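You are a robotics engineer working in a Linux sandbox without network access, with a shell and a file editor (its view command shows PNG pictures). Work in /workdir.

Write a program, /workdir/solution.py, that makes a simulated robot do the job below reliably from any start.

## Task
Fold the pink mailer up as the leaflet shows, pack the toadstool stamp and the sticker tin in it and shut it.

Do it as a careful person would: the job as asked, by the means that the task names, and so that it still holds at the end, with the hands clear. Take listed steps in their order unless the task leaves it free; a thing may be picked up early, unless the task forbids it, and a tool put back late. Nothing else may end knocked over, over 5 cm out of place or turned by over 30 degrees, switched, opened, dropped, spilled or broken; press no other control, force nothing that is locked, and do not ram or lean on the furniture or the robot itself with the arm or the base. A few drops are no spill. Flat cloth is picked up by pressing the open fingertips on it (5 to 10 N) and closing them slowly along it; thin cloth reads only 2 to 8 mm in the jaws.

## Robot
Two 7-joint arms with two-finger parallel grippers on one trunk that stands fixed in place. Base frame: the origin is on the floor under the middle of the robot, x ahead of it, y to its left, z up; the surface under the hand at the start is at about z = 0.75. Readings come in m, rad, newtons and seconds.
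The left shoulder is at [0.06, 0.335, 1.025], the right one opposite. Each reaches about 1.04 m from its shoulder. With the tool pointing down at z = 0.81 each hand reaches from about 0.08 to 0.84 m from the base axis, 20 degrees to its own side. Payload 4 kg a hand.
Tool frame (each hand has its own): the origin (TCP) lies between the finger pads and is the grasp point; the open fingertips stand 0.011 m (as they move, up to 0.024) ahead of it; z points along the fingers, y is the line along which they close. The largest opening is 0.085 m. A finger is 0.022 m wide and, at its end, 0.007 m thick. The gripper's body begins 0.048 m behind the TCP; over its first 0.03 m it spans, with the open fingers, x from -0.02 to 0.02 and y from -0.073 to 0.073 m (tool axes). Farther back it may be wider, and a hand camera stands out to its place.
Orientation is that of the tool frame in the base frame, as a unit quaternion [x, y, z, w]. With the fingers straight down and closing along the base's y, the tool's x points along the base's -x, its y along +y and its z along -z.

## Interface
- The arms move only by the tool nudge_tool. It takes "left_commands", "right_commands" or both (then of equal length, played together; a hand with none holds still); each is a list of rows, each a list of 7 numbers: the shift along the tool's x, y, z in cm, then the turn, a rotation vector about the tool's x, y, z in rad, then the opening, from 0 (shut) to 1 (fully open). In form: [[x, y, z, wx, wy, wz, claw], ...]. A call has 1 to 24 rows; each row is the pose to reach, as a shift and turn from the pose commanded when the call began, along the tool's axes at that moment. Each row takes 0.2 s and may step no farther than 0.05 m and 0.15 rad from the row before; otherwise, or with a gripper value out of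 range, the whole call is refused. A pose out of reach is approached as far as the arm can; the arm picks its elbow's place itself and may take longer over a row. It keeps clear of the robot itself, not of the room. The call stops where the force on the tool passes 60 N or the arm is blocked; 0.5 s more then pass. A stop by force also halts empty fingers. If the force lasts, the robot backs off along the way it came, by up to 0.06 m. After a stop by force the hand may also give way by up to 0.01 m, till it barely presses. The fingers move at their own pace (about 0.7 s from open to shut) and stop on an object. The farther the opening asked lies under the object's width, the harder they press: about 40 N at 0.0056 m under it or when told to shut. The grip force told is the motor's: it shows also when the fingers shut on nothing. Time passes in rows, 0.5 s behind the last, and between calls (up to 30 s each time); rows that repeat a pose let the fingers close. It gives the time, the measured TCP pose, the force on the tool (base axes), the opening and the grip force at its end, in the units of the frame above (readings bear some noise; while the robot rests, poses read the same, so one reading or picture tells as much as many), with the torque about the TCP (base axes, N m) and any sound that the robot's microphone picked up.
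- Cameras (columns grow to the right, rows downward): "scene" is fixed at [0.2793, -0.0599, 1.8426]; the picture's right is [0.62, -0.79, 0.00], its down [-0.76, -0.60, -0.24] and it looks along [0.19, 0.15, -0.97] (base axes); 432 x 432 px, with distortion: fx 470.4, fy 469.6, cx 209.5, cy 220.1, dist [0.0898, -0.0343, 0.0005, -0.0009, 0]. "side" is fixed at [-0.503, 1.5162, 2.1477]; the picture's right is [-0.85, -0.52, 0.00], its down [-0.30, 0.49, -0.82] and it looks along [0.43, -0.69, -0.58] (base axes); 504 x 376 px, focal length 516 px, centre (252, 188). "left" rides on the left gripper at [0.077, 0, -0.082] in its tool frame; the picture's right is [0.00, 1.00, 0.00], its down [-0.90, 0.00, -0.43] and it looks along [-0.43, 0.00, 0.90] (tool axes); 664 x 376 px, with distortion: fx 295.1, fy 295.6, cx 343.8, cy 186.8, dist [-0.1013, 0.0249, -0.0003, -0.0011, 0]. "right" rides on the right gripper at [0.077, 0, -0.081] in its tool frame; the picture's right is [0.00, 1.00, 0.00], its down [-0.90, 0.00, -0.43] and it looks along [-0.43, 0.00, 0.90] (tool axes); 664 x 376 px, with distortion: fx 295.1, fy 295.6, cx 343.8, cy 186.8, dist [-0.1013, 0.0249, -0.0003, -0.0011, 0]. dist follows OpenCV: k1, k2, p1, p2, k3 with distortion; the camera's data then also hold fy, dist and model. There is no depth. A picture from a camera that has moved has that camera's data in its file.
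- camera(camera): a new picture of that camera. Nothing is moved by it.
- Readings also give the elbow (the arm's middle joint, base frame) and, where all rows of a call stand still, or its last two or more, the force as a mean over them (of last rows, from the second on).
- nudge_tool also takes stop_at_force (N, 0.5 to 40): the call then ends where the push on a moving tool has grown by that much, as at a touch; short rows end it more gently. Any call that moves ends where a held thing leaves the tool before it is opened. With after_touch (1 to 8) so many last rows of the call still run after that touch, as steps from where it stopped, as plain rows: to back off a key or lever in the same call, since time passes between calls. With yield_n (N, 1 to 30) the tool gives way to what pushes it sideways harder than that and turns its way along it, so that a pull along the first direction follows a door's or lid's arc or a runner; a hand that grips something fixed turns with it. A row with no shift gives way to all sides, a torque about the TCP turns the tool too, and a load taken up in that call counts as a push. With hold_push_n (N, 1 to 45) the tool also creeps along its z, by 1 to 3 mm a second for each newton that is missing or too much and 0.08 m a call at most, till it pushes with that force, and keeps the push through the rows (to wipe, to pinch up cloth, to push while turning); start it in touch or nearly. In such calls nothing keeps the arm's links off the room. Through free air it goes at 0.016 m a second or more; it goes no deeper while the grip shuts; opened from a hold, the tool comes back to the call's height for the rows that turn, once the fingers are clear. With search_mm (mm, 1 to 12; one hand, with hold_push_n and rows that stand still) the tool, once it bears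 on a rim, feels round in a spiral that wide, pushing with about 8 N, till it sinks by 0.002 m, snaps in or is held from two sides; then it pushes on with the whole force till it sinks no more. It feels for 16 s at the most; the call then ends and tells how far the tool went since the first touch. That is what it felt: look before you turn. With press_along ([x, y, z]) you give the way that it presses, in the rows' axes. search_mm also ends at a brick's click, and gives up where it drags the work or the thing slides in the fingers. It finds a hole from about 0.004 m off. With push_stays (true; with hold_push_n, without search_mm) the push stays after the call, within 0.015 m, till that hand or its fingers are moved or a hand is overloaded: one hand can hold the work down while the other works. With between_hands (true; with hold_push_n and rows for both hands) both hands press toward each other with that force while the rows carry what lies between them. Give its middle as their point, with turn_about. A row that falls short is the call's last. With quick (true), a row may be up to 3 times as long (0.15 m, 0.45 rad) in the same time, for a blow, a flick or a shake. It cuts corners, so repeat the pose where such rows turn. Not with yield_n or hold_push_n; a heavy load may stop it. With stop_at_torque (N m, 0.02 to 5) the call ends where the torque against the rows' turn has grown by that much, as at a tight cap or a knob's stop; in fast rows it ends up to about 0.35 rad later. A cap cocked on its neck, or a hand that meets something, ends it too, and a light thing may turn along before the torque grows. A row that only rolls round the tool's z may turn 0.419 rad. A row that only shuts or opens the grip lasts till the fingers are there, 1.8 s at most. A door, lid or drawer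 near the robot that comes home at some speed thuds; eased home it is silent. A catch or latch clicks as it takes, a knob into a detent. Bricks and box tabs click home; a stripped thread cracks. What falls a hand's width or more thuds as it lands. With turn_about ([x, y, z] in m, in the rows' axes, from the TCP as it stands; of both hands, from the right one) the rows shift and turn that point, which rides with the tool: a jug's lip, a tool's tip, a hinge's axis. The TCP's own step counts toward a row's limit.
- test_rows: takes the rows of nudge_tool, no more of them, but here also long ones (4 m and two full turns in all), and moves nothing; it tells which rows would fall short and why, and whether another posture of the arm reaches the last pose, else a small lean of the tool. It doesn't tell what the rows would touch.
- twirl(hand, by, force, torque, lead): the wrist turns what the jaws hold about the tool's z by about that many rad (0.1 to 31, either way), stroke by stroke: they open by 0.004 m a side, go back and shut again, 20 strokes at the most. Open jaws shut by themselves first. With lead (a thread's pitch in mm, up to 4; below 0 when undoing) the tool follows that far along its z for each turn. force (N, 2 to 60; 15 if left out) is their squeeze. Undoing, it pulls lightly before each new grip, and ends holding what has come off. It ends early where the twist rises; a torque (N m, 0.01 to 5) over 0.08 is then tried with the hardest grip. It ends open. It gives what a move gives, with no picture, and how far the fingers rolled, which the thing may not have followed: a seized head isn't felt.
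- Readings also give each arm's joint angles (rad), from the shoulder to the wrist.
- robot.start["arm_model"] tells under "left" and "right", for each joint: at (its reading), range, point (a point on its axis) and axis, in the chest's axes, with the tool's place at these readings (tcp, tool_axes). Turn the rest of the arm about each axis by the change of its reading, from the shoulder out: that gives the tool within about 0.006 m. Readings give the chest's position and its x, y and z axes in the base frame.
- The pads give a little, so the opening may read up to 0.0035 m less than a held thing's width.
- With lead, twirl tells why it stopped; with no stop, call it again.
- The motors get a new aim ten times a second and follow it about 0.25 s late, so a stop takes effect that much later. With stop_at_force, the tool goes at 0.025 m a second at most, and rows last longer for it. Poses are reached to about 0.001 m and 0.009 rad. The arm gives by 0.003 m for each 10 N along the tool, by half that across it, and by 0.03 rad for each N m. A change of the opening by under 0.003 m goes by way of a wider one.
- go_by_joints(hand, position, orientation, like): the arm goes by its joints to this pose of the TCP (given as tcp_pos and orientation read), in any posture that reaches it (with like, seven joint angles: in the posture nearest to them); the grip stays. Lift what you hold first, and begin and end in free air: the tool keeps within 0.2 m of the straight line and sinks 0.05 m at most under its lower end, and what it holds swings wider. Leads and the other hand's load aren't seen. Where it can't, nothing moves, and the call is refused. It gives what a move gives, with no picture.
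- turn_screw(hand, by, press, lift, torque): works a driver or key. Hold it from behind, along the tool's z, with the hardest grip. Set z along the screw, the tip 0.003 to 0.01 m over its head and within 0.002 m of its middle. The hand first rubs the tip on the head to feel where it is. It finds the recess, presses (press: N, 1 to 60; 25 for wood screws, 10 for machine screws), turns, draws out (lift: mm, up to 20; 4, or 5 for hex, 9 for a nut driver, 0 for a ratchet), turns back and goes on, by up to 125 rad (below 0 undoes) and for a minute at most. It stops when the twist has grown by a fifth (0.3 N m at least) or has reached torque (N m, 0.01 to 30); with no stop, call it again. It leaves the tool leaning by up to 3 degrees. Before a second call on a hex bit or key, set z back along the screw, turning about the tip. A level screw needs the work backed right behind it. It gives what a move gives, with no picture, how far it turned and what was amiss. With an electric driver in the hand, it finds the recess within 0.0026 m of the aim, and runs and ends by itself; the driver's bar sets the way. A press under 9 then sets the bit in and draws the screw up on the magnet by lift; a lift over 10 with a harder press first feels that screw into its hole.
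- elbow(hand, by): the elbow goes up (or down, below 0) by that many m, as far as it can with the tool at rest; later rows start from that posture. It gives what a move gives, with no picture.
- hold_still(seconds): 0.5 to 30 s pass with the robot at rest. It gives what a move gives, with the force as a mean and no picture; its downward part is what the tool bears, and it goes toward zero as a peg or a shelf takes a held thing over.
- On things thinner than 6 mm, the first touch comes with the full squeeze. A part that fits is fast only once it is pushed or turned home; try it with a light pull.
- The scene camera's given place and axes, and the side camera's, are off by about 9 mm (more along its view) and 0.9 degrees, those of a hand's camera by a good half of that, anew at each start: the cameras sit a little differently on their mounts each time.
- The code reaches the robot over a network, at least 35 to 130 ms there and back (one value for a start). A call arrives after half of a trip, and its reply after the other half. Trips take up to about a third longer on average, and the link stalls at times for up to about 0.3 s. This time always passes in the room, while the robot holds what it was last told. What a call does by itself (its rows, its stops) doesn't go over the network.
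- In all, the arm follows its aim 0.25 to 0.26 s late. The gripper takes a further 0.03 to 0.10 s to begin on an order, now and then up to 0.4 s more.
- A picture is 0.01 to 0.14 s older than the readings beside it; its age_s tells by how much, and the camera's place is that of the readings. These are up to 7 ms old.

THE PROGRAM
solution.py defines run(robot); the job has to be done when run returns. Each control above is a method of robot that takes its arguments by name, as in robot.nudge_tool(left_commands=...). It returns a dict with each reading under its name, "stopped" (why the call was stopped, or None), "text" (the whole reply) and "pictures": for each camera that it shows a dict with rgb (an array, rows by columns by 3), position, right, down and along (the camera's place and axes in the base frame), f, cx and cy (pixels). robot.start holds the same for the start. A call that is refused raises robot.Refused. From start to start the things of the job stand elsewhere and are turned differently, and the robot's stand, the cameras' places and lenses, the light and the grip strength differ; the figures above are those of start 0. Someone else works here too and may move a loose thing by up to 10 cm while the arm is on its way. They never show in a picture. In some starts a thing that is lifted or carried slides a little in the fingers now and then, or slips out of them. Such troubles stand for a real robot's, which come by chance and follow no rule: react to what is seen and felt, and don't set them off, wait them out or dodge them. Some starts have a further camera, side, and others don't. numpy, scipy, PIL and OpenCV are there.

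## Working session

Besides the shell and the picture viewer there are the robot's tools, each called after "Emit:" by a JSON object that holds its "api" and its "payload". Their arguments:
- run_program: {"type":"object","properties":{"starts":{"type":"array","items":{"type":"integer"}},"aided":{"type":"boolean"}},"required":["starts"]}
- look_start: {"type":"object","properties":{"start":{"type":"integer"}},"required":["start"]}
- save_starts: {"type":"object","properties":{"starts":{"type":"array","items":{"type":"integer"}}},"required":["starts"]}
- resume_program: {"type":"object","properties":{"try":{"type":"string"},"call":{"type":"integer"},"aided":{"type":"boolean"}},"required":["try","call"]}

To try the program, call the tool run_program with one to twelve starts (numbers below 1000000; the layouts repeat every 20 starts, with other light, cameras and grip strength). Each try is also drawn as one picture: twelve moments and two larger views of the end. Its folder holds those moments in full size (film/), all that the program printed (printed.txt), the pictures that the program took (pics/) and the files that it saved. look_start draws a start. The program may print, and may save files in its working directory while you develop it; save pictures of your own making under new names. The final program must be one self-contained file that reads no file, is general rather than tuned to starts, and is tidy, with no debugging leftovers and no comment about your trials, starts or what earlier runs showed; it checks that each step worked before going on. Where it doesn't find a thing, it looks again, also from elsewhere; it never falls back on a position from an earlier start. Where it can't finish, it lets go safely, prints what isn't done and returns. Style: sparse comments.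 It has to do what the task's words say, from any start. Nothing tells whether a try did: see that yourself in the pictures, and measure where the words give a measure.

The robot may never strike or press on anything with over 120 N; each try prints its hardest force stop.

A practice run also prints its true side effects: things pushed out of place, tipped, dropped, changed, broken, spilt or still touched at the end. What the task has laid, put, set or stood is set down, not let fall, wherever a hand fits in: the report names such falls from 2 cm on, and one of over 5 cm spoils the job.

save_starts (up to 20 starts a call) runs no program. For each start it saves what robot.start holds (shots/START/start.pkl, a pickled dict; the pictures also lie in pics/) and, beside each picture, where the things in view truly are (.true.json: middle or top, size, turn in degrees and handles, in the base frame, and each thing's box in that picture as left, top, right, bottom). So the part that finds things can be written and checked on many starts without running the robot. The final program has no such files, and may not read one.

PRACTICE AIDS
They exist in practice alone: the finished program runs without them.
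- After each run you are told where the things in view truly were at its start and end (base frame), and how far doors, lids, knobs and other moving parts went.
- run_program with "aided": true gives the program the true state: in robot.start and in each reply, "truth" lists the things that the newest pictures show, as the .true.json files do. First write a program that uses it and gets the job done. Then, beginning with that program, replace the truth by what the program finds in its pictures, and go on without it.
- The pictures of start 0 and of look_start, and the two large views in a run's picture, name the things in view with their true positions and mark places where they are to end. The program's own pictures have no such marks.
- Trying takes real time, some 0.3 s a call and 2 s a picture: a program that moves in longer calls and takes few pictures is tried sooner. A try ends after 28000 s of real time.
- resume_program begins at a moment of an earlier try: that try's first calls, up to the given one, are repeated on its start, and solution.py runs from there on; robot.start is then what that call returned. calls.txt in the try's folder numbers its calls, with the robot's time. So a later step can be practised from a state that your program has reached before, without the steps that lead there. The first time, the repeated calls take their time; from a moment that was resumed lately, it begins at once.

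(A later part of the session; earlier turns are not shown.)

Emit:
{"api": "run_program", "payload": {"starts": [61,65,66,69,73,74,75,76], "aided": true}}

```text
start 61: the program ran to its end; ended at 776 s after 410 calls; force stops 0; side effects: none; picture: runs/040_start61/film.png
truly, at the start (base frame, m): pink mailer middle [0.539, 0.055, 0.751], turned 163.0 degrees; toadstool stamp middle [0.472, 0.282, 0.759], turned 106.0 degrees; pink mailer inside top [0.537, 0.051, 0.753], turned 163.0 degrees; sticker tin middle [0.496, -0.25, 0.758], turned 150.0 degrees; pink mailer lid middle [0.49, -0.103, 0.751], turned to -0.0 degrees (shut 90.0, open 0.0); pink mailer right lid wing middle [0.396, -0.074, 0.751], turned to 0.0 degrees (shut 90.0, open 0.0); pink mailer tuck flap middle [0.467, -0.177, 0.751], turned to -0.0 degrees (shut 90.0, open 0.0); pink mailer back wall middle [0.514, -0.025, 0.751], turned to -0.0 degrees (shut 90.0, open 0.0); pink mailer right front ear middle [0.459, 0.165, 0.751], turned to -0.0 degrees (shut 90.0, open 0.0); pink mailer right back ear middle [0.411, 0.009, 0.751], turned to 0.0 degrees (shut 90.0, open 0.0); pink mailer left lid wing middle [0.584, -0.132, 0.751], turned to 0.0 degrees (shut 90.0, open 0.0); pink mailer front wall middle [0.563, 0.134, 0.751], turned to 0.0 degrees (shut 90.0, open 0.0); pink mailer left back ear middle [0.618, -0.055, 0.751], turned to 0.0 degrees (shut 90.0, open 0.0); pink mailer right outer wall middle [0.426, 0.089, 0.751], turned to -0.0 degrees (shut 90.0, open 0.0); pink mailer right wall top middle [0.394, 0.099, 0.751], turned to 0.0 degrees (shut 90.0, open 0.0); pink mailer left front ear middle [0.666, 0.101, 0.751], turned to -0.0 degrees (shut 90.0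, open 0.0)
truly, at the end (base frame, m): pink mailer middle [0.529, 0.074, 0.751], turned -88.0 degrees; toadstool stamp middle [0.529, 0.12, 0.762], turned 3.0 degrees; pink mailer inside top [0.533, 0.074, 0.753], turned -88.0 degrees; sticker tin middle [0.528, 0.057, 0.761], turned -148.0 degrees; pink mailer right wall top middle [0.533, -0.011, 0.811], turned to 82.3 degrees (shut 90.0, open 0.0); pink mailer left wall top middle [0.526, 0.159, 0.811], turned to 81.5 degrees (shut 90.0, open 0.0); pink mailer right outer wall middle [0.533, -0.015, 0.781], turned to 89.6 degrees (shut 90.0, open 0.0); pink mailer right lid wing middle [0.532, -0.003, 0.789], turned to 90.7 degrees (shut 90.0, open 0.0); pink mailer left outer wall middle [0.526, 0.162, 0.781], turned to 89.6 degrees (shut 90.0, open 0.0); pink mailer left lid wing middle [0.526, 0.15, 0.789], turned to 90.8 degrees (shut 90.0, open 0.0); pink mailer right inner wall middle [0.533, -0.008, 0.782], turned to 97.0 degrees (shut 90.0, open 0.0); pink mailer left back ear middle [0.555, 0.16, 0.779], turned to 89.5 degrees (shut 90.0, open 0.0); pink mailer left inner wall middle [0.526, 0.155, 0.783], turned to 97.7 degrees (shut 90.0, open 0.0); pink mailer right front ear middle [0.501, -0.013, 0.781], turned to 89.5 degrees (shut 90.0, open 0.0); pink mailer right back ear middle [0.562, -0.01, 0.779], turned to 89.5 degrees (shut 90.0, open 0.0); pink mailer left front ear middle [0.494, 0.158, 0.781], turned to 89.5 degrees (shut 90.0, open 0.0)
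truly, parts that move: pink mailer lid turns from 90 (shut) to 0 (open) degrees: -0 at the start, -6.6 to 88.7 on the way, 88.7 at the end; pink mailer right lid wing turns from 90 (shut) to 0 (open) degrees: 0 at the start, 0 to 172 on the way, 90.7 at the end; pink mailer tuck flap turns from 90 (shut) to 0 (open) degrees: -0 at the start, -0 to 104.4 on the way, 90.6 at the end; pink mailer back wall turns from 90 (shut) to 0 (open) degrees: -0 at the start, -0 to 150.6 on the way, 91.3 at the end; pink mailer right front ear turns from 90 (shut) to 0 (open) degrees: -0 at the start, -39.1 to 170.9 on the way, 89.5 at the end; pink mailer right back ear turns from 90 (shut) to 0 (open) degrees: 0 at the start, -32.6 to 167.4 on the way, 89.5 at the end; pink mailer left lid wing turns from 90 (shut) to 0 (open) degrees: 0 at the start, 0 to 172 on the way, 90.8 at the end; pink mailer front wall turns from 90 (shut) to 0 (open) degrees: 0 at the start, 0 to 152.8 on the way, 86.9 at the end
fe=89 liw=99 lwt=81 l=-1 rbe=90 rfe=90 riw=98 rlw=91 row=90 rwt=82
[362] swung l [ 39.7  45.2 100.3] F [ 1.3 -1.8  0.3] 531,74 2 t0 fw=87 lbe=90 llw=172 lwt=81 l=-6 rbe=90 rfe=90 riw=98 rlw=91 row=90 rwt=82 tf=1
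[363] off l [128.3  22.7 194. ] F [-1.   0.4  0.7] 529,75 3 t0 bw=90 fw=87 llw=91 lwt=81 l=-1 rbe=90 rfe=90 riw=98 rlw=91 row=90 rwt=82 tf=1
[369] SEEN 529,75 3 wall-=88 wall+=88 ear+-=95 ear++=88 wing+=89 outer+=88 top+=88 inner+=98 ear--=90 ear-+=83 wing-=89 outer-=88 top-=85 inner-=101 0.999
[369] > crease the tuck flap
[375] wall 9.7 l [ 85.  -20.2  30.4] F [ 0.4 -0.4  3.5] 529,75 3 t0 bw=90 fw=87 lbe=90 lfe=90 liw=99 llw=91 low=90 lwt=81 l=-1 rfe=90 riw=97 rwt=82
[377] tuck 2.9 r [ 11.   60.  186.5] F [-0.6 -0.5  1.1] 529,74 2 t0 bw=90 fw=87 lbe=90 lfe=90 liw=99 llw=91 low=90 lwt=81 l=-3 rlw=91 rwt=82 tf=1
[378] 84 r [ 12.3  47.1 166.8] F [-1.6 -2.1 -0.1] 530,73 3 t0 bw=89 fw=87 lbe=90 lfe=90 liw=99 llw=91 low=90 lwt=81 l=-6 rlw=91 rwt=82 tf=89
[387] SEEN 528,75 2 wall-=88 wall+=87 tuck=45 ear+-=95 ear++=88 wing+=89 outer+=87 top+=88 inner+=98 ear--=87 ear-+=83 wing-=90 outer-=89 top-=85 inner-=101 1.000
[387] > shut the lid
[395] held l [93.6 -7.1 59.1] F [ 0.7 -1.5 26.2] 529,74 2 t0 bw=89 fw=87 lbe=90 lfe=90 liw=98 llw=91 low=90 lwt=81 rlw=91 rwt=82 tf=45
[396] stays l [93.6 -7.  59. ] F [ 2.3 -2.6 31. ] 529,74 2 t0 bw=89 fw=87 lbe=90 lfe=90 liw=98 llw=91 low=90 lwt=81 rlw=91 rwt=82 tf=45
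[398] in r [-23.   11.3 144.8] F [-1.8  0.6  1.1] 529,74 2 t0 bw=91 fw=87 lbe=90 lfe=90 liw=98 llw=91 low=90 lwt=81 l=15 rlw=91 rwt=82 tf=104
[399] in r [-23.2 -34.7  82.4] F [-0.3 -1.6  2.5] 529,74 2 t0 fw=87 lbe=90 lfe=90 liw=98 llw=91 low=90 lwt=81 l=68 rfe=90 rlw=91 rwt=82 tf=103
[400] let r [-22.8 -51.9  71.1] F [1.4 1.7 2.4] 529,74 2 t0 fw=87 lbe=90 lfe=90 liw=98 llw=91 low=90 lwt=81 l=69 rfe=90 rlw=91 rwt=82 tf=102
[401] home r [-24.4 -58.8  60.3] F [-0.  -0.8  1.6] 529,74 2 t0 fw=87 lbe=90 lfe=90 liw=98 llw=91 low=90 lwt=82 l=89 rfe=89 rlw=91 rwt=82 tf=91
[402] square r [-24.  -17.6  64.8] F [-0.3 -1.9 -0.1] 529,74 2 t0 bw=91 fw=87 lbe=90 lfe=90 liw=98 llw=91 low=90 lwt=82 l=89 rlw=91 rwt=82 tf=91
[403] off r [-23.4 -87.5 168.8] F [-0.4  0.  -0.9] 529,74 2 t0 bw=91 fw=87 lbe=90 lfe=90 liw=98 llw=91 low=90 lwt=82 l=89 rlw=91 rwt=82 tf=91
[410] SEEN 529,75 2 wall-=88 wall+=89 lid=118 tuck=90 ear+-=95 ear++=88 wing+=90 outer+=87 top+=88 inner+=97 ear--=85 ear-+=84 wing-=90 outer-=89 top-=85 inner-=100 1.000
[410] The mailer is folded, packed and shut.

start 65: the program ran to its end; ended at 726 s after 404 calls; force stops 0; side effects: none; picture: runs/040_start65/film.png
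truly, at the start (base frame, m): pink mailer middle [0.426, -0.031, 0.751], turned -92.0 degrees; toadstool stamp middle [0.508, 0.376, 0.759], turned -102.0 degrees; pink mailer inside top [0.43, -0.031, 0.753], turned -92.0 degrees; sticker tin middle [0.428, -0.413, 0.758], turned -43.0 degrees; pink mailer left inner wall middle [0.433, 0.152, 0.751], turned to 0.0 degrees (shut 90.0, open 0.0); pink mailer left wall top middle [0.432, 0.12, 0.751], turned to 0.0 degrees (shut 90.0, open 0.0); pink mailer left back ear middle [0.512, 0.074, 0.751], turned to 0.0 degrees (shut 90.0, open 0.0); pink mailer left outer wall middle [0.431, 0.087, 0.751], turned to -0.0 degrees (shut 90.0, open 0.0); pink mailer left lid wing middle [0.595, 0.061, 0.751], turned to 0.0 degrees (shut 90.0, open 0.0); pink mailer left front ear middle [0.349, 0.081, 0.751], turned to -0.0 degrees (shut 90.0, open 0.0); pink mailer right inner wall middle [0.419, -0.214, 0.751], turned to 0.0 degrees (shut 90.0, open 0.0); pink mailer right wall top middle [0.42, -0.182, 0.751], turned to 0.0 degrees (shut 90.0, open 0.0); pink mailer right back ear middle [0.503, -0.142, 0.751], turned to 0.0 degrees (shut 90.0, open 0.0); pink mailer right outer wall middle [0.421, -0.149, 0.751], turned to -0.0 degrees (shut 90.0, open 0.0); pink mailer back wall middle [0.509, -0.034, 0.751], turned to -0.0 degrees (shut 90.0, open 0.0); pink mailer right lid wing middle [0.587, -0.136, 0.751], turned to 0.0 degrees (shut 90.0, open 0.0)
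truly, at the end (base frame, m): pink mailer middle [0.53, 0.073, 0.751], turned -86.0 degrees; toadstool stamp middle [0.526, 0.119, 0.762], turned -175.0 degrees; pink mailer inside top [0.534, 0.073, 0.753], turned -86.0 degrees; sticker tin middle [0.53, 0.055, 0.761], turned 21.0 degrees; pink mailer right wall top middle [0.536, -0.012, 0.811], turned to 83.9 degrees (shut 90.0, open 0.0); pink mailer left wall top middle [0.523, 0.157, 0.811], turned to 81.2 degrees (shut 90.0, open 0.0); pink mailer right outer wall middle [0.536, -0.016, 0.781], turned to 89.6 degrees (shut 90.0, open 0.0); pink mailer right lid wing middle [0.535, -0.004, 0.789], turned to 90.4 degrees (shut 90.0, open 0.0); pink mailer left outer wall middle [0.523, 0.161, 0.781], turned to 89.6 degrees (shut 90.0, open 0.0); pink mailer left lid wing middle [0.523, 0.149, 0.789], turned to 90.5 degrees (shut 90.0, open 0.0); pink mailer right inner wall middle [0.536, -0.009, 0.782], turned to 95.4 degrees (shut 90.0, open 0.0); pink mailer right front ear middle [0.504, -0.015, 0.781], turned to 89.4 degrees (shut 90.0, open 0.0); pink mailer left back ear middle [0.552, 0.16, 0.779], turned to 89.5 degrees (shut 90.0, open 0.0); pink mailer left inner wall middle [0.523, 0.154, 0.783], turned to 98.0 degrees (shut 90.0, open 0.0); pink mailer right back ear middle [0.565, -0.01, 0.779], turned to 89.5 degrees (shut 90.0, open 0.0); pink mailer left front ear middle [0.491, 0.155, 0.781], turned to 89.5 degrees (shut 90.0, open 0.0)
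truly, parts that move: pink mailer left inner wall turns from 90 (shut) to 0 (open) degrees: 0 at the start, 0 to 110 on the way, 98 at the end; pink mailer left wall top turns from 90 (shut) to 0 (open) degrees: 0 at the start, -0.8 to 98.9 on the way, 81.2 at the end; pink mailer left back ear turns from 90 (shut) to 0 (open) degrees: 0 at the start, -33.1 to 164 on the way, 89.5 at the end; pink mailer left outer wall turns from 90 (shut) to 0 (open) degrees: -0 at the start, -0.1 to 90.4 on the way, 89.6 at the end; pink mailer left lid wing turns from 90 (shut) to 0 (open) degrees: 0 at the start, 0 to 172 on the way, 90.5 at the end; pink mailer left front ear turns from 90 (shut) to 0 (open) degrees: -0 at the start, -38.6 to 172 on the way, 89.5 at the end; pink mailer right inner wall turns from 90 (shut) to 0 (open) degrees: 0 at the start, 0 to 98.3 on the way, 95.4 at the end; pink mailer right wall top turns from 90 (shut) to 0 (open) degrees: 0 at the start, -0.9 to 99.2 on the way, 83.9 at the end
.6 -1.1 -0.4] 530,73 3 t0 fw=86 lbe=90 llw=172 lwt=81 l=-6 rbe=90 rfe=90 riw=97 rlw=90 row=90 rwt=84
[355] off l [128.7  21.8 195.7] F [-0.1 -0.3  0.2] 528,74 4 t0 bw=90 fw=86 llw=91 lwt=81 l=-1 rbe=90 rfe=90 riw=97 rlw=90 row=90 rwt=84
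[361] SEEN 528,73 5 wall-=87 wall+=89 ear+-=85 ear++=79 wing+=90 outer+=89 top+=88 inner+=99 ear--=93 ear-+=85 wing-=90 outer-=88 top-=86 inner-=99 1.000
[361] > crease the tuck flap
[367] wall 9.7 l [ 85.2 -19.9  32.7] F [ 0.7 -1.4  6.2] 528,73 5 t0 bw=90 fw=86 lbe=90 lfe=90 liw=99 llw=90 low=90 lwt=81 rfe=90 riw=96 rwt=84
[369] tuck 3.0 r [ 11.   60.6 185.4] F [-0.4 -0.9  0.4] 529,73 5 t0 bw=90 fw=86 lbe=90 lfe=90 liw=99 llw=90 low=90 lwt=81 l=-4 rlw=90 rwt=84 tf=1
[370] 84 r [ 11.6  49.4 166.6] F [ 0.8 -2.1  1.6] 531,73 5 t0 bw=88 fw=86 lbe=90 lfe=90 liw=99 llw=90 low=90 lwt=81 l=-6 rlw=90 rwt=84 tf=89
[378] SEEN 529,73 5 wall-=87 wall+=87 tuck=44 ear+-=85 ear++=79 wing+=90 outer+=89 top+=88 inner+=99 ear--=93 ear-+=84 wing-=89 outer-=88 top-=86 inner-=99 1.000
[378] > shut the lid
[386] held l [94.5 -7.4 59.3] F [ 0.3 -2.7 26.2] 529,73 5 t0 bw=88 fw=86 lbe=90 lfe=90 liw=98 llw=90 low=90 lwt=81 l=-1 rlw=90 rwt=84 tf=44
[387] stays l [94.2 -7.4 59.2] F [ 2.1 -3.8 30.9] 529,73 5 t0 bw=88 fw=86 lbe=90 lfe=90 liw=98 llw=90 low=90 lwt=81 l=-1 rlw=90 rwt=84 tf=44
[389] in r [-24.8  10.8 143.4] F [-2.4  0.6  2.3] 529,73 4 t0 bw=91 fw=86 lbe=90 lfe=90 liw=98 llw=90 low=90 lwt=81 l=15 rlw=90 rwt=84 tf=105
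[390]   STOP stopped in row 13 (right hand): the held thing left the tool; the commanded pose is now the measured one
[391] in r [-23.7 -34.6  79.8] F [ 1.1 -3.7  0.9] 529,73 4 t0 fw=86 lbe=90 lfe=90 liw=98 llw=90 low=90 lwt=81 l=71 rfe=89 rlw=90 rwt=84 tf=104
[392] let r [-23.  -52.1  69.9] F [1.2 2.5 2.1] 529,73 4 t0 fw=86 lbe=90 lfe=90 liw=98 llw=90 low=90 lwt=81 l=70 rfe=89 rlw=90 rwt=84 tf=101
[393] home r [-23.4 -58.2  59.8] F [-0.3 -0.7  1.4] 529,73 4 t0 fw=86 lbe=90 lfe=90 liw=98 llw=90 low=90 lwt=81 l=89 rfe=89 rlw=90 rwt=84 tf=90
[394] square r [-24.4 -18.2  64.6] F [ 0.1 -2.8  0.6] 530,73 4 t0 bw=91 fw=86 lbe=90 lfe=90 liw=98 llw=90 low=90 lwt=81 l=89 rlw=90 rwt=84 tf=90
[395] off r [-25.7 -87.9 170.2] F [0.4 0.2 1.3] 530,73 4 t0 bw=91 fw=86 lbe=90 lfe=90 liw=98 llw=90 low=90 lwt=81 l=89 rlw=90 rwt=84 tf=90
[404] SEEN 529,72 5 wall-=87 wall+=89 lid=83 tuck=87 ear+-=84 ear++=78 wing+=91 outer+=89 top+=88 inner+=99 ear--=93 ear-+=84 wing-=91 outer-=88 top-=86 inner-=99 1.000
[404] The mailer is folded, packed and shut.

start 66: the program ran to its end; ended at 580 s after 317 calls; force stops 0; side effects: none; picture: runs/040_start66/film.png
truly, at the start (base frame, m): pink mailer middle [0.306, 0.036, 0.751], turned -76.0 degrees; toadstool stamp middle [0.496, 0.328, 0.759], turned 29.0 degrees; pink mailer inside top [0.31, 0.037, 0.753], turned -76.0 degrees; sticker tin middle [0.362, -0.452, 0.758], turned 68.0 degrees; pink mailer left lid wing middle [0.443, 0.171, 0.751], turned to 0.0 degrees (shut 90.0, open 0.0); pink mailer right inner wall middle [0.349, -0.142, 0.751], turned to 0.0 degrees (shut 90.0, open 0.0); pink mailer right back ear middle [0.411, -0.05, 0.751], turned to 0.0 degrees (shut 90.0, open 0.0); pink mailer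 right wall top middle [0.341, -0.11, 0.751], turned to 0.0 degrees (shut 90.0, open 0.0); pink mailer right outer wall middle [0.334, -0.078, 0.751], turned to -0.0 degrees (shut 90.0, open 0.0); pink mailer left back ear middle [0.36, 0.161, 0.751], turned to 0.0 degrees (shut 90.0, open 0.0); pink mailer right lid wing middle [0.489, -0.021, 0.751], turned to 0.0 degrees (shut 90.0, open 0.0); pink mailer tuck flap middle [0.541, 0.093, 0.751], turned to -0.0 degrees (shut 90.0, open 0.0); pink mailer lid middle [0.466, 0.075, 0.751], turned to -0.0 degrees (shut 90.0, open 0.0); pink mailer right front ear middle [0.252, -0.088, 0.751], turned to -0.0 degrees (shut 90.0, open 0.0); pink mailer back wall middle [0.387, 0.056, 0.751], turned to -0.0 degrees (shut 90.0, open 0.0); pink mailer left inner wall middle [0.263, 0.214, 0.751], turned to 0.0 degrees (shut 90.0, open 0.0)
truly, at the end (base frame, m): pink mailer middle [0.528, 0.073, 0.751], turned -86.0 degrees; toadstool stamp middle [0.528, 0.089, 0.762], turned 4.0 degrees; pink mailer inside top [0.532, 0.073, 0.753], turned -86.0 degrees; sticker tin middle [0.362, -0.452, 0.758], turned 68.0 degrees; pink mailer left lid wing middle [0.578, 0.175, 0.863], turned to 0.0 degrees (shut 90.0, open 0.0); pink mailer right lid wing middle [0.593, -0.021, 0.863], turned to 0.0 degrees (shut 90.0, open 0.0); pink mailer tuck flap middle [0.587, 0.077, 0.94], turned to 0.6 degrees (shut 90.0, open 0.0); pink mailer left wall top middle [0.522, 0.157, 0.811], turned to 80.4 degrees (shut 90.0, open 0.0); pink mailer right wall top middle [0.535, -0.012, 0.811], turned to 80.2 degrees (shut 90.0, open 0.0); pink mailer left outer wall middle [0.522, 0.161, 0.781], turned to 89.6 degrees (shut 90.0, open 0.0);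 pink mailer left back ear middle [0.553, 0.16, 0.78], turned to 89.5 degrees (shut 90.0, open 0.0); pink mailer right outer wall middle [0.535, -0.016, 0.781], turned to 89.6 degrees (shut 90.0, open 0.0); pink mailer left inner wall middle [0.522, 0.154, 0.783], turned to 98.8 degrees (shut 90.0, open 0.0); pink mailer right inner wall middle [0.534, -0.009, 0.783], turned to 99.0 degrees (shut 90.0, open 0.0); pink mailer right front ear middle [0.503, -0.015, 0.781], turned to 89.4 degrees (shut 90.0, open 0.0); pink mailer right back ear middle [0.566, -0.01, 0.78], turned to 89.5 degrees (shut 90.0, open 0.0)
truly, parts that move: pink mailer left lid wing turns from 90 (shut) to 0 (open) degrees: 0 at the start, 0 to 0 on the way, 0 at the end; pink mailer right inner wall turns from 90 (shut) to 0 (open) degrees: 0 at the start, 0 to 106.1 on the way, 99 at the end; pink mailer right back ear turns from 90 (shut) to 0 (open) degrees: 0 at the start, -33.9 to 168.5 on the way, 89.5 at the end; pink mailer right wall top turns from 90 (shut) to 0 (open) degrees: 0 at the start, -0.8 to 99 on the way, 80.2 at the end; pink mailer right outer wall turns from 90 (shut) to 0 (open) degrees: -0 at the start, -0.1 to 90.4 on the way, 89.6 at the end; pink mailer left back ear turns from 90 (shut) to 0 (open) degrees: 0 at the start, -33.9 to 165.6 on the way, 89.5 at the end; pink mailer right lid wing turns from 90 (shut) to 0 (open) degrees: 0 at the start, 0 to 0 on the way, 0 at the end; pink mailer tuck flap turns from 90 (shut) to 0 (open) degrees: -0 at the start, -0 to 3.6 on the way, 0.6 at the end
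267] 144 l [88.1 -2.5 18. ] F [-1.1  0.1  1.6] 529,73 4 t0 lbe=90 lfe=90 liw=46 low=90 lwt=99 rbe=90 rfe=90 riw=100 row=90 rwt=80
[268] shut 34.2 l [80.8 -2.1 21.4] F [-1.5 -0.5  0.9] 528,74 4 t0 lbe=90 lfe=90 liw=57 low=90 lwt=98 rbe=90 rfe=90 riw=100 row=90 rwt=80
[269] shut 27.1 l [78.2 -1.5 13.7] F [-5.6  0.3  6.2] 528,75 4 t0 fw=86 lbe=89 lfe=89 liw=62 low=89 lwt=98 rbe=90 rfe=90 riw=100 row=90 rwt=80
[270] shut 17.7 l [82.2 -1.2 14.3] F [-3.9 -0.4  7.6] 528,75 4 t0 lbe=89 lfe=89 liw=92 low=89 lwt=78 rbe=90 rfe=90 riw=100 row=90 rwt=80
[271]   !! heard click, click
[271] shut 9.9 l [84.8 -1.5 12. ] F [-1.2 -0.1  5.4] 529,74 4 t0 lbe=90 lfe=90 liw=100 low=90 lwt=80 rbe=90 rfe=90 riw=100 row=90 rwt=80
[272] shut 9.0 l [84.7 -1.6 11.9] F [-0.9  0.7  5.4] 529,74 4 t0 lbe=90 lfe=90 liw=100 low=90 lwt=80 rbe=90 rfe=90 riw=100 row=90 rwt=80
[273] open l [83.3 -3.1 10.2] F [ 0.1 -0.1  0. ] 528,72 4 t0 fw=86 lbe=90 lfe=89 liw=99 low=90 lwt=80 rbe=90 rfe=90 riw=100 row=90 rwt=80
[274] up l [ 82.8  -4.4 120.2] F [-0.2 -0.   0. ] 528,72 4 t0 bw=88 fw=86 liw=99 lwt=80 rbe=90 rfe=90 riw=100 row=90 rwt=80
[280] SEEN 528,73 4 wall-=87 wall+=87 ear+-=92 ear++=84 outer+=88 top+=87 inner+=99 ear--=92 ear-+=85 outer-=87 top-=80 inner-=100 1.000
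[280] > pack the stamp
[285] picked 39.9 l [347.9  -3.5   4.7] F [-0.   0.1  0.1] 528,73 4 t0 lbe=90 lfe=89 liw=99 low=90 lwt=80 row=90 rwt=80
[289] set l [15.4  1.6  9.5] F [ 1.  -0.7  5.8] 528,73 4 t0 bw=88 fw=86 lbe=90 lfe=89 liw=99 low=90 lwt=80 rfe=89 riw=99 row=90 rwt=80
[296] SEEN 528,73 4 wall-=87 wall+=87 ear+-=92 ear++=83 outer+=88 top+=88 inner+=99 ear--=92 ear-+=85 outer-=87 top-=80 inner-=100 1.000
[296] > make room for the tin
[298] trouble when trying to make room for the tin: the mailer has been moved
[303] SEEN 528,73 4 wall-=87 wall+=87 ear+-=93 ear++=80 outer+=88 top+=88 inner+=98 ear--=92 ear-+=84 outer-=87 top-=79 inner-=100 1.000
[303] > make room for the tin
[305] trouble when trying to make room for the tin: the mailer has been moved
[310] SEEN 528,73 4 wall-=87 wall+=86 ear+-=93 ear++=79 outer+=88 top+=88 inner+=98 ear--=93 ear-+=84 outer-=86 top-=79 inner-=100 0.999
[310] > make room for the tin
[312] trouble when trying to make room for the tin: the mailer has been moved
[317] SEEN 528,73 4 wall-=87 wall+=86 ear+-=93 ear++=78 outer+=88 top+=88 inner+=98 ear--=93 ear-+=84 outer-=86 top-=79 inner-=100 0.999
[317] Stopped: could not make room for the tin. Not done: pack the stamp and the tin, shut the lid.

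start 69: the program ran to its end; ended at 760 s after 414 calls; force stops 0; side effects: none; picture: runs/040_start69/film.png
truly, at the start (base frame, m): pink mailer middle [0.449, 0.018, 0.751], turned 3.0 degrees; toadstool stamp middle [0.37, 0.422, 0.759], turned 1.0 degrees; pink mailer inside top [0.449, 0.022, 0.753], turned 3.0 degrees; sticker tin middle [0.473, -0.186, 0.758], turned 130.0 degrees; pink mailer right front ear middle [0.561, -0.058, 0.751], turned to -0.0 degrees (shut 90.0, open 0.0); pink mailer front wall middle [0.453, -0.064, 0.751], turned to 0.0 degrees (shut 90.0, open 0.0); pink mailer tuck flap middle [0.437, 0.26, 0.751], turned to -0.0 degrees (shut 90.0, open 0.0); pink mailer lid middle [0.441, 0.183, 0.751], turned to -0.0 degrees (shut 90.0, open 0.0); pink mailer right lid wing middle [0.539, 0.188, 0.751], turned to 0.0 degrees (shut 90.0, open 0.0); pink mailer left front ear middle [0.345, -0.068, 0.751], turned to -0.0 degrees (shut 90.0, open 0.0); pink mailer right outer wall middle [0.567, 0.024, 0.751], turned to -0.0 degrees (shut 90.0, open 0.0); pink mailer right wall top middle [0.6, 0.026, 0.751], turned to 0.0 degrees (shut 90.0, open 0.0); mailer leaflet middle [0.781, -0.045, 0.883], turned -101.0 degrees; pink mailer left lid wing middle [0.343, 0.178, 0.751], turned to 0.0 degrees (shut 90.0, open 0.0); pink mailer right inner wall middle [0.632, 0.027, 0.751], turned to 0.0 degrees (shut 90.0, open 0.0); pink mailer back wall middle [0.445, 0.101, 0.751], turned to -0.0 degrees (shut 90.0, open 0.0)
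truly, at the end (base frame, m): pink mailer middle [0.526, 0.064, 0.751], turned -85.0 degrees; toadstool stamp middle [0.523, 0.113, 0.762], turned -175.0 degrees; pink mailer inside top [0.53, 0.064, 0.753], turned -85.0 degrees; sticker tin middle [0.522, 0.044, 0.761], turned -102.0 degrees; pink mailer right wall top middle [0.533, -0.021, 0.811], turned to 81.4 degrees (shut 90.0, open 0.0); pink mailer left wall top middle [0.519, 0.149, 0.811], turned to 82.8 degrees (shut 90.0, open 0.0); pink mailer right outer wall middle [0.533, -0.025, 0.781], turned to 89.6 degrees (shut 90.0, open 0.0); pink mailer right lid wing middle [0.533, -0.013, 0.788], turned to 90.1 degrees (shut 90.0, open 0.0); pink mailer left outer wall middle [0.519, 0.152, 0.781], turned to 89.6 degrees (shut 90.0, open 0.0); pink mailer left lid wing middle [0.521, 0.141, 0.788], turned to 89.8 degrees (shut 90.0, open 0.0); pink mailer left back ear middle [0.549, 0.151, 0.779], turned to 89.5 degrees (shut 90.0, open 0.0); pink mailer right inner wall middle [0.532, -0.018, 0.783], turned to 97.9 degrees (shut 90.0, open 0.0); pink mailer right front ear middle [0.502, -0.024, 0.781], turned to 89.5 degrees (shut 90.0, open 0.0); pink mailer left inner wall middle [0.519, 0.145, 0.782], turned to 96.4 degrees (shut 90.0, open 0.0); pink mailer right back ear middle [0.562, -0.019, 0.779], turned to 89.5 degrees (shut 90.0, open 0.0); pink mailer left front ear middle [0.488, 0.146, 0.781], turned to 89.4 degrees (shut 90.0, open 0.0)
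truly, parts that move: pink mailer right front ear turns from 90 (shut) to 0 (open) degrees: -0 at the start, -39.6 to 169.5 on the way, 89.5 at the end; pink mailer front wall turns from 90 (shut) to 0 (open) degrees: 0 at the start, 0 to 153 on the way, 87.5 at the end; pink mailer tuck flap turns from 90 (shut) to 0 (open) degrees: -0 at the start, -0 to 108.4 on the way, 88.8 at the end; pink mailer lid turns from 90 (shut) to 0 (open) degrees: -0 at the start, -5.9 to 90.6 on the way, 90.5 at the end; pink mailer right lid wing turns from 90 (shut) to 0 (open) degrees: 0 at the start, 0 to 172 on the way, 90.1 at the end; pink mailer left front ear turns from 90 (shut) to 0 (open) degrees: -0 at the start, -39.6 to 169.9 on the way, 89.4 at the end; pink mailer right outer wall turns from 90 (shut) to 0 (open) degrees: -0 at the start, -0.1 to 90.4 on the way, 89.6 at the end; pink mailer right wall top turns from 90 (shut) to 0 (open) degrees: 0 at the start, -0.9 to 99.2 on the way, 81.4 at the end
w=89 fw=87 lfe=89 liw=97 lwt=82 l=-1 rbe=90 rfe=90 riw=99 rlw=90 row=90 rwt=81
[365] swung l [ 39.4  45.1 101.2] F [ 0.8 -2.  -1.1] 525,64 4 t0 fw=87 lbe=90 llw=172 lwt=82 l=-6 rbe=90 rfe=90 riw=99 rlw=90 row=90 rwt=81 tf=1
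[366] off l [129.2  22.5 194.6] F [ 0.5  0.4 -0.3] 524,65 4 t0 bw=89 fw=87 llw=90 lwt=82 l=-1 rbe=90 rfe=90 riw=99 rlw=90 row=90 rwt=81 tf=1
[372] SEEN 526,65 5 wall-=87 wall+=88 ear+-=91 ear++=78 wing+=89 outer+=88 top+=89 inner+=97 ear--=84 ear-+=84 wing-=90 outer-=87 top-=85 inner-=100 1.000
[372] > crease the tuck flap
[378] wall 9.7 l [ 84.7 -20.1  31.3] F [ 0.6 -1.2  4.4] 525,64 5 t0 bw=89 fw=87 lbe=90 lfe=90 liw=98 llw=90 low=90 lwt=83 rfe=89 riw=98 rwt=81
[380] tuck 2.6 r [ 14.6  60.1 184.7] F [-0.  -0.4  0.3] 525,64 5 t0 bw=89 fw=87 lbe=90 lfe=90 liw=98 llw=90 low=90 lwt=83 l=-2 rlw=90 rwt=81
[381] 84 r [ 15.   49.5 166.4] F [-1.4 -2.3  0.7] 527,64 5 t0 bw=88 fw=87 lbe=90 lfe=89 liw=98 llw=90 low=90 lwt=83 l=-6 rlw=90 rwt=81 tf=90
[391] SEEN 526,64 5 wall-=88 wall+=86 tuck=44 ear+-=92 ear++=78 wing+=89 outer+=88 top+=90 inner+=97 ear--=84 ear-+=84 wing-=88 outer-=87 top-=85 inner-=100 1.000
[391] > shut the lid
[399] held l [93.1 -8.  59.3] F [ 0.8 -3.4 26.9] 525,64 5 t0 bw=88 fw=87 lbe=90 lfe=90 liw=97 llw=90 low=90 lwt=83 rlw=90 rwt=81 tf=45
[400] stays l [93.  -8.  59.2] F [ 2.6 -3.8 31. ] 526,64 5 t0 bw=88 fw=87 lbe=90 lfe=90 liw=97 llw=90 low=90 lwt=83 rlw=90 rwt=81 tf=45
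[402] in r [-21.4  12.4 143.6] F [-1.7  1.1  2.9] 526,64 5 t0 bw=89 fw=87 lbe=90 lfe=90 liw=96 llw=90 low=90 lwt=83 l=16 rlw=90 rwt=81 tf=106
[403] in r [-21.1 -32.5  80.1] F [-2.7 -1.   2.7] 526,64 5 t0 fw=87 lbe=90 lfe=90 liw=96 llw=90 low=90 lwt=83 l=70 rfe=89 rlw=90 rwt=81 tf=108
[404] let r [-19.4 -50.6  69. ] F [1.9 1.9 2.3] 526,64 5 t0 fw=86 lbe=90 lfe=90 liw=96 llw=90 low=90 lwt=83 l=71 rfe=89 rlw=90 rwt=81 tf=100
[405] home r [-20.8 -57.5  59.1] F [ 1.2 -0.5  2. ] 526,64 5 t0 fw=86 lbe=90 lfe=90 liw=96 llw=90 low=90 lwt=83 l=91 rfe=89 rlw=90 rwt=81 tf=89
[406] square r [-20.7 -18.2  62.5] F [ 0.6 -4.3  1.6] 526,64 5 t0 bw=90 fw=87 lbe=90 lfe=90 liw=96 llw=90 low=90 lwt=83 l=91 rlw=90 rwt=81 tf=89
[407] off r [-21.2 -88.6 167.2] F [-0.  -0.1 -0.6] 526,64 5 t0 bw=90 fw=88 lbe=90 lfe=90 liw=96 llw=90 low=90 lwt=83 l=90 rlw=90 rwt=81 tf=89
[414] SEEN 527,64 5 wall-=88 wall+=88 lid=85 tuck=87 ear+-=92 ear++=77 wing+=91 outer+=88 top+=90 inner+=96 ear--=85 ear-+=84 wing-=91 outer-=88 top-=86 inner-=99 1.000
[414] The mailer is folded, packed and shut.

start 73: the program ran to its end; ended at 759 s after 418 calls; force stops 0; side effects: none; picture: runs/040_start73/film.png
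truly, at the start (base frame, m): pink mailer middle [0.421, 0.04, 0.751], turned -171.0 degrees; toadstool stamp middle [0.314, 0.22, 0.759], turned -3.0 degrees; pink mailer inside top [0.422, 0.036, 0.753], turned -171.0 degrees; sticker tin middle [0.387, -0.306, 0.758], turned 98.0 degrees; pink mailer left front ear middle [0.515, 0.138, 0.751], turned to -0.0 degrees (shut 90.0, open 0.0); pink mailer tuck flap middle [0.46, -0.199, 0.751], turned to -0.0 degrees (shut 90.0, open 0.0); pink mailer lid middle [0.448, -0.123, 0.751], turned to -0.0 degrees (shut 90.0, open 0.0); pink mailer front wall middle [0.408, 0.121, 0.751], turned to 0.0 degrees (shut 90.0, open 0.0); pink mailer left lid wing middle [0.545, -0.107, 0.751], turned to 0.0 degrees (shut 90.0, open 0.0); pink mailer left outer wall middle [0.538, 0.059, 0.751], turned to -0.0 degrees (shut 90.0, open 0.0); pink mailer left wall top middle [0.57, 0.064, 0.751], turned to 0.0 degrees (shut 90.0, open 0.0); pink mailer left inner wall middle [0.602, 0.069, 0.751], turned to 0.0 degrees (shut 90.0, open 0.0); pink mailer right lid wing middle [0.351, -0.139, 0.751], turned to 0.0 degrees (shut 90.0, open 0.0); pink mailer back wall middle [0.435, -0.042, 0.751], turned to -0.0 degrees (shut 90.0, open 0.0); pink mailer left back ear middle [0.541, -0.023, 0.751], turned to 0.0 degrees (shut 90.0, open 0.0); mailer leaflet middle [0.776, -0.11, 0.883], turned -90.0 degrees
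truly, at the end (base frame, m): pink mailer middle [0.526, 0.066, 0.751], turned -87.0 degrees; toadstool stamp middle [0.525, 0.11, 0.762], turned -177.0 degrees; pink mailer inside top [0.53, 0.066, 0.753], turned -87.0 degrees; sticker tin middle [0.525, 0.047, 0.761], turned 159.0 degrees; pink mailer left wall top middle [0.523, 0.151, 0.811], turned to 81.1 degrees (shut 90.0, open 0.0); pink mailer right wall top middle [0.53, -0.019, 0.811], turned to 82.3 degrees (shut 90.0, open 0.0); pink mailer left lid wing middle [0.523, 0.142, 0.789], turned to 90.7 degrees (shut 90.0, open 0.0); pink mailer left outer wall middle [0.522, 0.154, 0.781], turned to 89.6 degrees (shut 90.0, open 0.0); pink mailer right lid wing middle [0.53, -0.011, 0.789], turned to 89.7 degrees (shut 90.0, open 0.0); pink mailer right outer wall middle [0.53, -0.023, 0.781], turned to 89.6 degrees (shut 90.0, open 0.0); pink mailer left back ear middle [0.552, 0.152, 0.779], turned to 89.5 degrees (shut 90.0, open 0.0); pink mailer left inner wall middle [0.523, 0.147, 0.783], turned to 98.2 degrees (shut 90.0, open 0.0); pink mailer right inner wall middle [0.53, -0.016, 0.782], turned to 96.9 degrees (shut 90.0, open 0.0); pink mailer right front ear middle [0.497, -0.021, 0.782], turned to 89.4 degrees (shut 90.0, open 0.0); pink mailer right back ear middle [0.56, -0.018, 0.779], turned to 89.5 degrees (shut 90.0, open 0.0); pink mailer left front ear middle [0.489, 0.149, 0.782], turned to 89.6 degrees (shut 90.0, open 0.0)
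truly, parts that move: pink mailer left front ear turns from 90 (shut) to 0 (open) degrees: -0 at the start, -35.3 to 171.4 on the way, 89.6 at the end; pink mailer tuck flap turns from 90 (shut) to 0 (open) degrees: -0 at the start, -0 to 103.8 on the way, 90.6 at the end; pink mailer lid turns from 90 (shut) to 0 (open) degrees: -0 at the start, -6 to 88.2 on the way, 88.1 at the end; pink mailer front wall turns from 90 (shut) to 0 (open) degrees: 0 at the start, 0 to 151.7 on the way, 83.2 at the end; pink mailer left lid wing turns from 90 (shut) to 0 (open) degrees: 0 at the start, 0 to 172 on the way, 90.7 at the end; pink mailer left outer wall turns from 90 (shut) to 0 (open) degrees: -0 at the start, -0.1 to 90.4 on the way, 89.6 at the end; pink mailer left wall top turns from 90 (shut) to 0 (open) degrees: 0 at the start, -0.8 to 98.7 on the way, 81.1 at the end; pink mailer left inner wall turns from 90 (shut) to 0 (open) degrees: 0 at the start, 0 to 108.9 on the way, 98.2 at the end
,69 3 t0 bw=90 fw=86 lfe=90 liw=99 lwt=80 l=-1 rbe=90 rfe=90 riw=98 rlw=90 row=90 rwt=82
[370] swung l [ 38.4  45.5 101.4] F [ 1.4 -1.4 -0.3] 528,68 2 t0 fw=86 lbe=90 llw=172 lwt=80 l=-6 rbe=90 rfe=90 riw=98 rlw=90 row=90 rwt=82
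[371] off l [128.2  22.4 194.7] F [0.1 0.1 0.3] 526,68 3 t0 bw=90 fw=86 llw=91 lwt=80 l=-1 rbe=90 rfe=90 riw=98 rlw=90 row=90 rwt=82
[377] SEEN 525,67 3 wall-=86 wall+=90 ear+-=91 ear++=82 wing+=89 outer+=89 top+=86 inner+=100 ear--=91 ear-+=78 wing-=88 outer-=87 top-=88 inner-=98 0.999
[377] > crease the tuck flap
[383] wall 9.8 l [ 84.5 -20.   31.2] F [-0.4  0.3  3.6] 527,66 3 t0 bw=90 fw=86 lbe=90 lfe=90 liw=100 llw=91 low=90 lwt=81 rfe=89 riw=97 rwt=82
[385] tuck 2.5 r [ 10.9  59.8 185.4] F [ 0.6 -0.6 -0. ] 527,66 3 t0 bw=90 fw=86 lbe=90 lfe=90 liw=100 llw=91 low=90 lwt=81 l=-2 rlw=90 rwt=82
[386] 84 r [ 11.8  48.3 166.8] F [-0.3 -2.4  0.9] 528,66 3 t0 bw=88 fw=86 lbe=90 lfe=90 liw=100 llw=91 low=90 lwt=81 l=-5 rlw=90 rwt=82 tf=88
[395] SEEN 525,65 2 wall-=86 wall+=87 tuck=44 ear+-=91 ear++=81 wing+=88 outer+=88 top+=86 inner+=100 ear--=90 ear-+=78 wing-=88 outer-=88 top-=88 inner-=98 1.000
[395] > shut the lid
[403] held l [94.6 -8.4 59. ] F [ 0.2 -1.1 25.7] 526,66 3 t0 bw=88 fw=86 lbe=90 lfe=90 liw=98 llw=91 low=90 lwt=81 rlw=90 rwt=82 tf=44
[404] stays l [94.5 -8.4 58.9] F [ 1.7 -3.1 31.2] 526,66 3 t0 bw=88 fw=86 lbe=90 lfe=90 liw=98 llw=91 low=90 lwt=81 rlw=90 rwt=82 tf=44
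[406] in r [-23.8  11.4 144.6] F [-2.3  1.4  1. ] 527,66 2 t0 bw=91 fw=86 lbe=90 lfe=90 liw=98 llw=91 low=90 lwt=81 l=14 rlw=90 rwt=82 tf=104
[407] in r [-23.9 -35.   82. ] F [-0.5 -2.3  2.2] 527,66 2 t0 fw=86 lbe=90 lfe=90 liw=98 llw=91 low=90 lwt=81 l=69 rfe=89 rlw=90 rwt=82 tf=102
[408] let r [-22.5 -51.   71.6] F [1.7 1.8 3.5] 527,66 2 t0 fw=83 lbe=90 lfe=90 liw=98 llw=91 low=90 lwt=81 l=68 rfe=89 rlw=90 rwt=82 tf=98
[409] home r [-24.5 -59.1  60.6] F [-0.2  0.6  1.5] 527,66 2 t0 fw=83 lbe=90 lfe=90 liw=98 llw=91 low=90 lwt=81 l=88 rfe=89 rlw=90 rwt=82 tf=91
[410] square r [-23.7 -20.5  63.3] F [ 0.2 -3.   0.1] 527,66 2 t0 bw=91 fw=83 lbe=90 lfe=90 liw=98 llw=91 low=90 lwt=81 l=88 rlw=90 rwt=82 tf=91
[411] off r [-24.  -89.5 169.1] F [-0.9  0.1 -0.7] 527,66 2 t0 bw=91 fw=83 lbe=90 lfe=90 liw=98 llw=91 low=90 lwt=81 l=88 rlw=90 rwt=82 tf=91
[418] SEEN 525,65 3 wall-=85 wall+=88 lid=84 tuck=90 ear+-=91 ear++=81 wing+=91 outer+=88 top+=86 inner+=100 ear--=90 ear-+=78 wing-=90 outer-=88 top-=88 inner-=98 0.999
[418] The mailer is folded, packed and shut.

start 74: the program ran to its end; ended at 766 s after 428 calls; force stops 0; side effects: none; picture: runs/040_start74/film.png
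truly, at the start (base frame, m): pink mailer middle [0.482, 0.082, 0.751], turned -119.0 degrees; toadstool stamp middle [0.417, 0.354, 0.759], turned -80.0 degrees; pink mailer inside top [0.485, 0.08, 0.753], turned -119.0 degrees; sticker tin middle [0.607, -0.239, 0.758], turned 166.0 degrees; pink mailer left front ear middle [0.462, 0.216, 0.751], turned to -0.0 degrees (shut 90.0, open 0.0); pink mailer left inner wall middle [0.569, 0.243, 0.751], turned to 0.0 degrees (shut 90.0, open 0.0); pink mailer left wall top middle [0.554, 0.215, 0.751], turned to 0.0 degrees (shut 90.0, open 0.0); pink mailer left outer wall middle [0.538, 0.186, 0.751], turned to -0.0 degrees (shut 90.0, open 0.0); pink mailer front wall middle [0.409, 0.122, 0.751], turned to 0.0 degrees (shut 90.0, open 0.0); pink mailer left back ear middle [0.605, 0.138, 0.751], turned to 0.0 degrees (shut 90.0, open 0.0); pink mailer right inner wall middle [0.394, -0.079, 0.751], turned to 0.0 degrees (shut 90.0, open 0.0); pink mailer right wall top middle [0.409, -0.05, 0.751], turned to 0.0 degrees (shut 90.0, open 0.0); pink mailer right back ear middle [0.501, -0.052, 0.751], turned to 0.0 degrees (shut 90.0, open 0.0); pink mailer right outer wall middle [0.425, -0.021, 0.751], turned to -0.0 degrees (shut 90.0, open 0.0); pink mailer back wall middle [0.555, 0.042, 0.751], turned to -0.0 degrees (shut 90.0, open 0.0); pink mailer right lid wing middle [0.579, -0.083, 0.751], turned to 0.0 degrees (shut 90.0, open 0.0)
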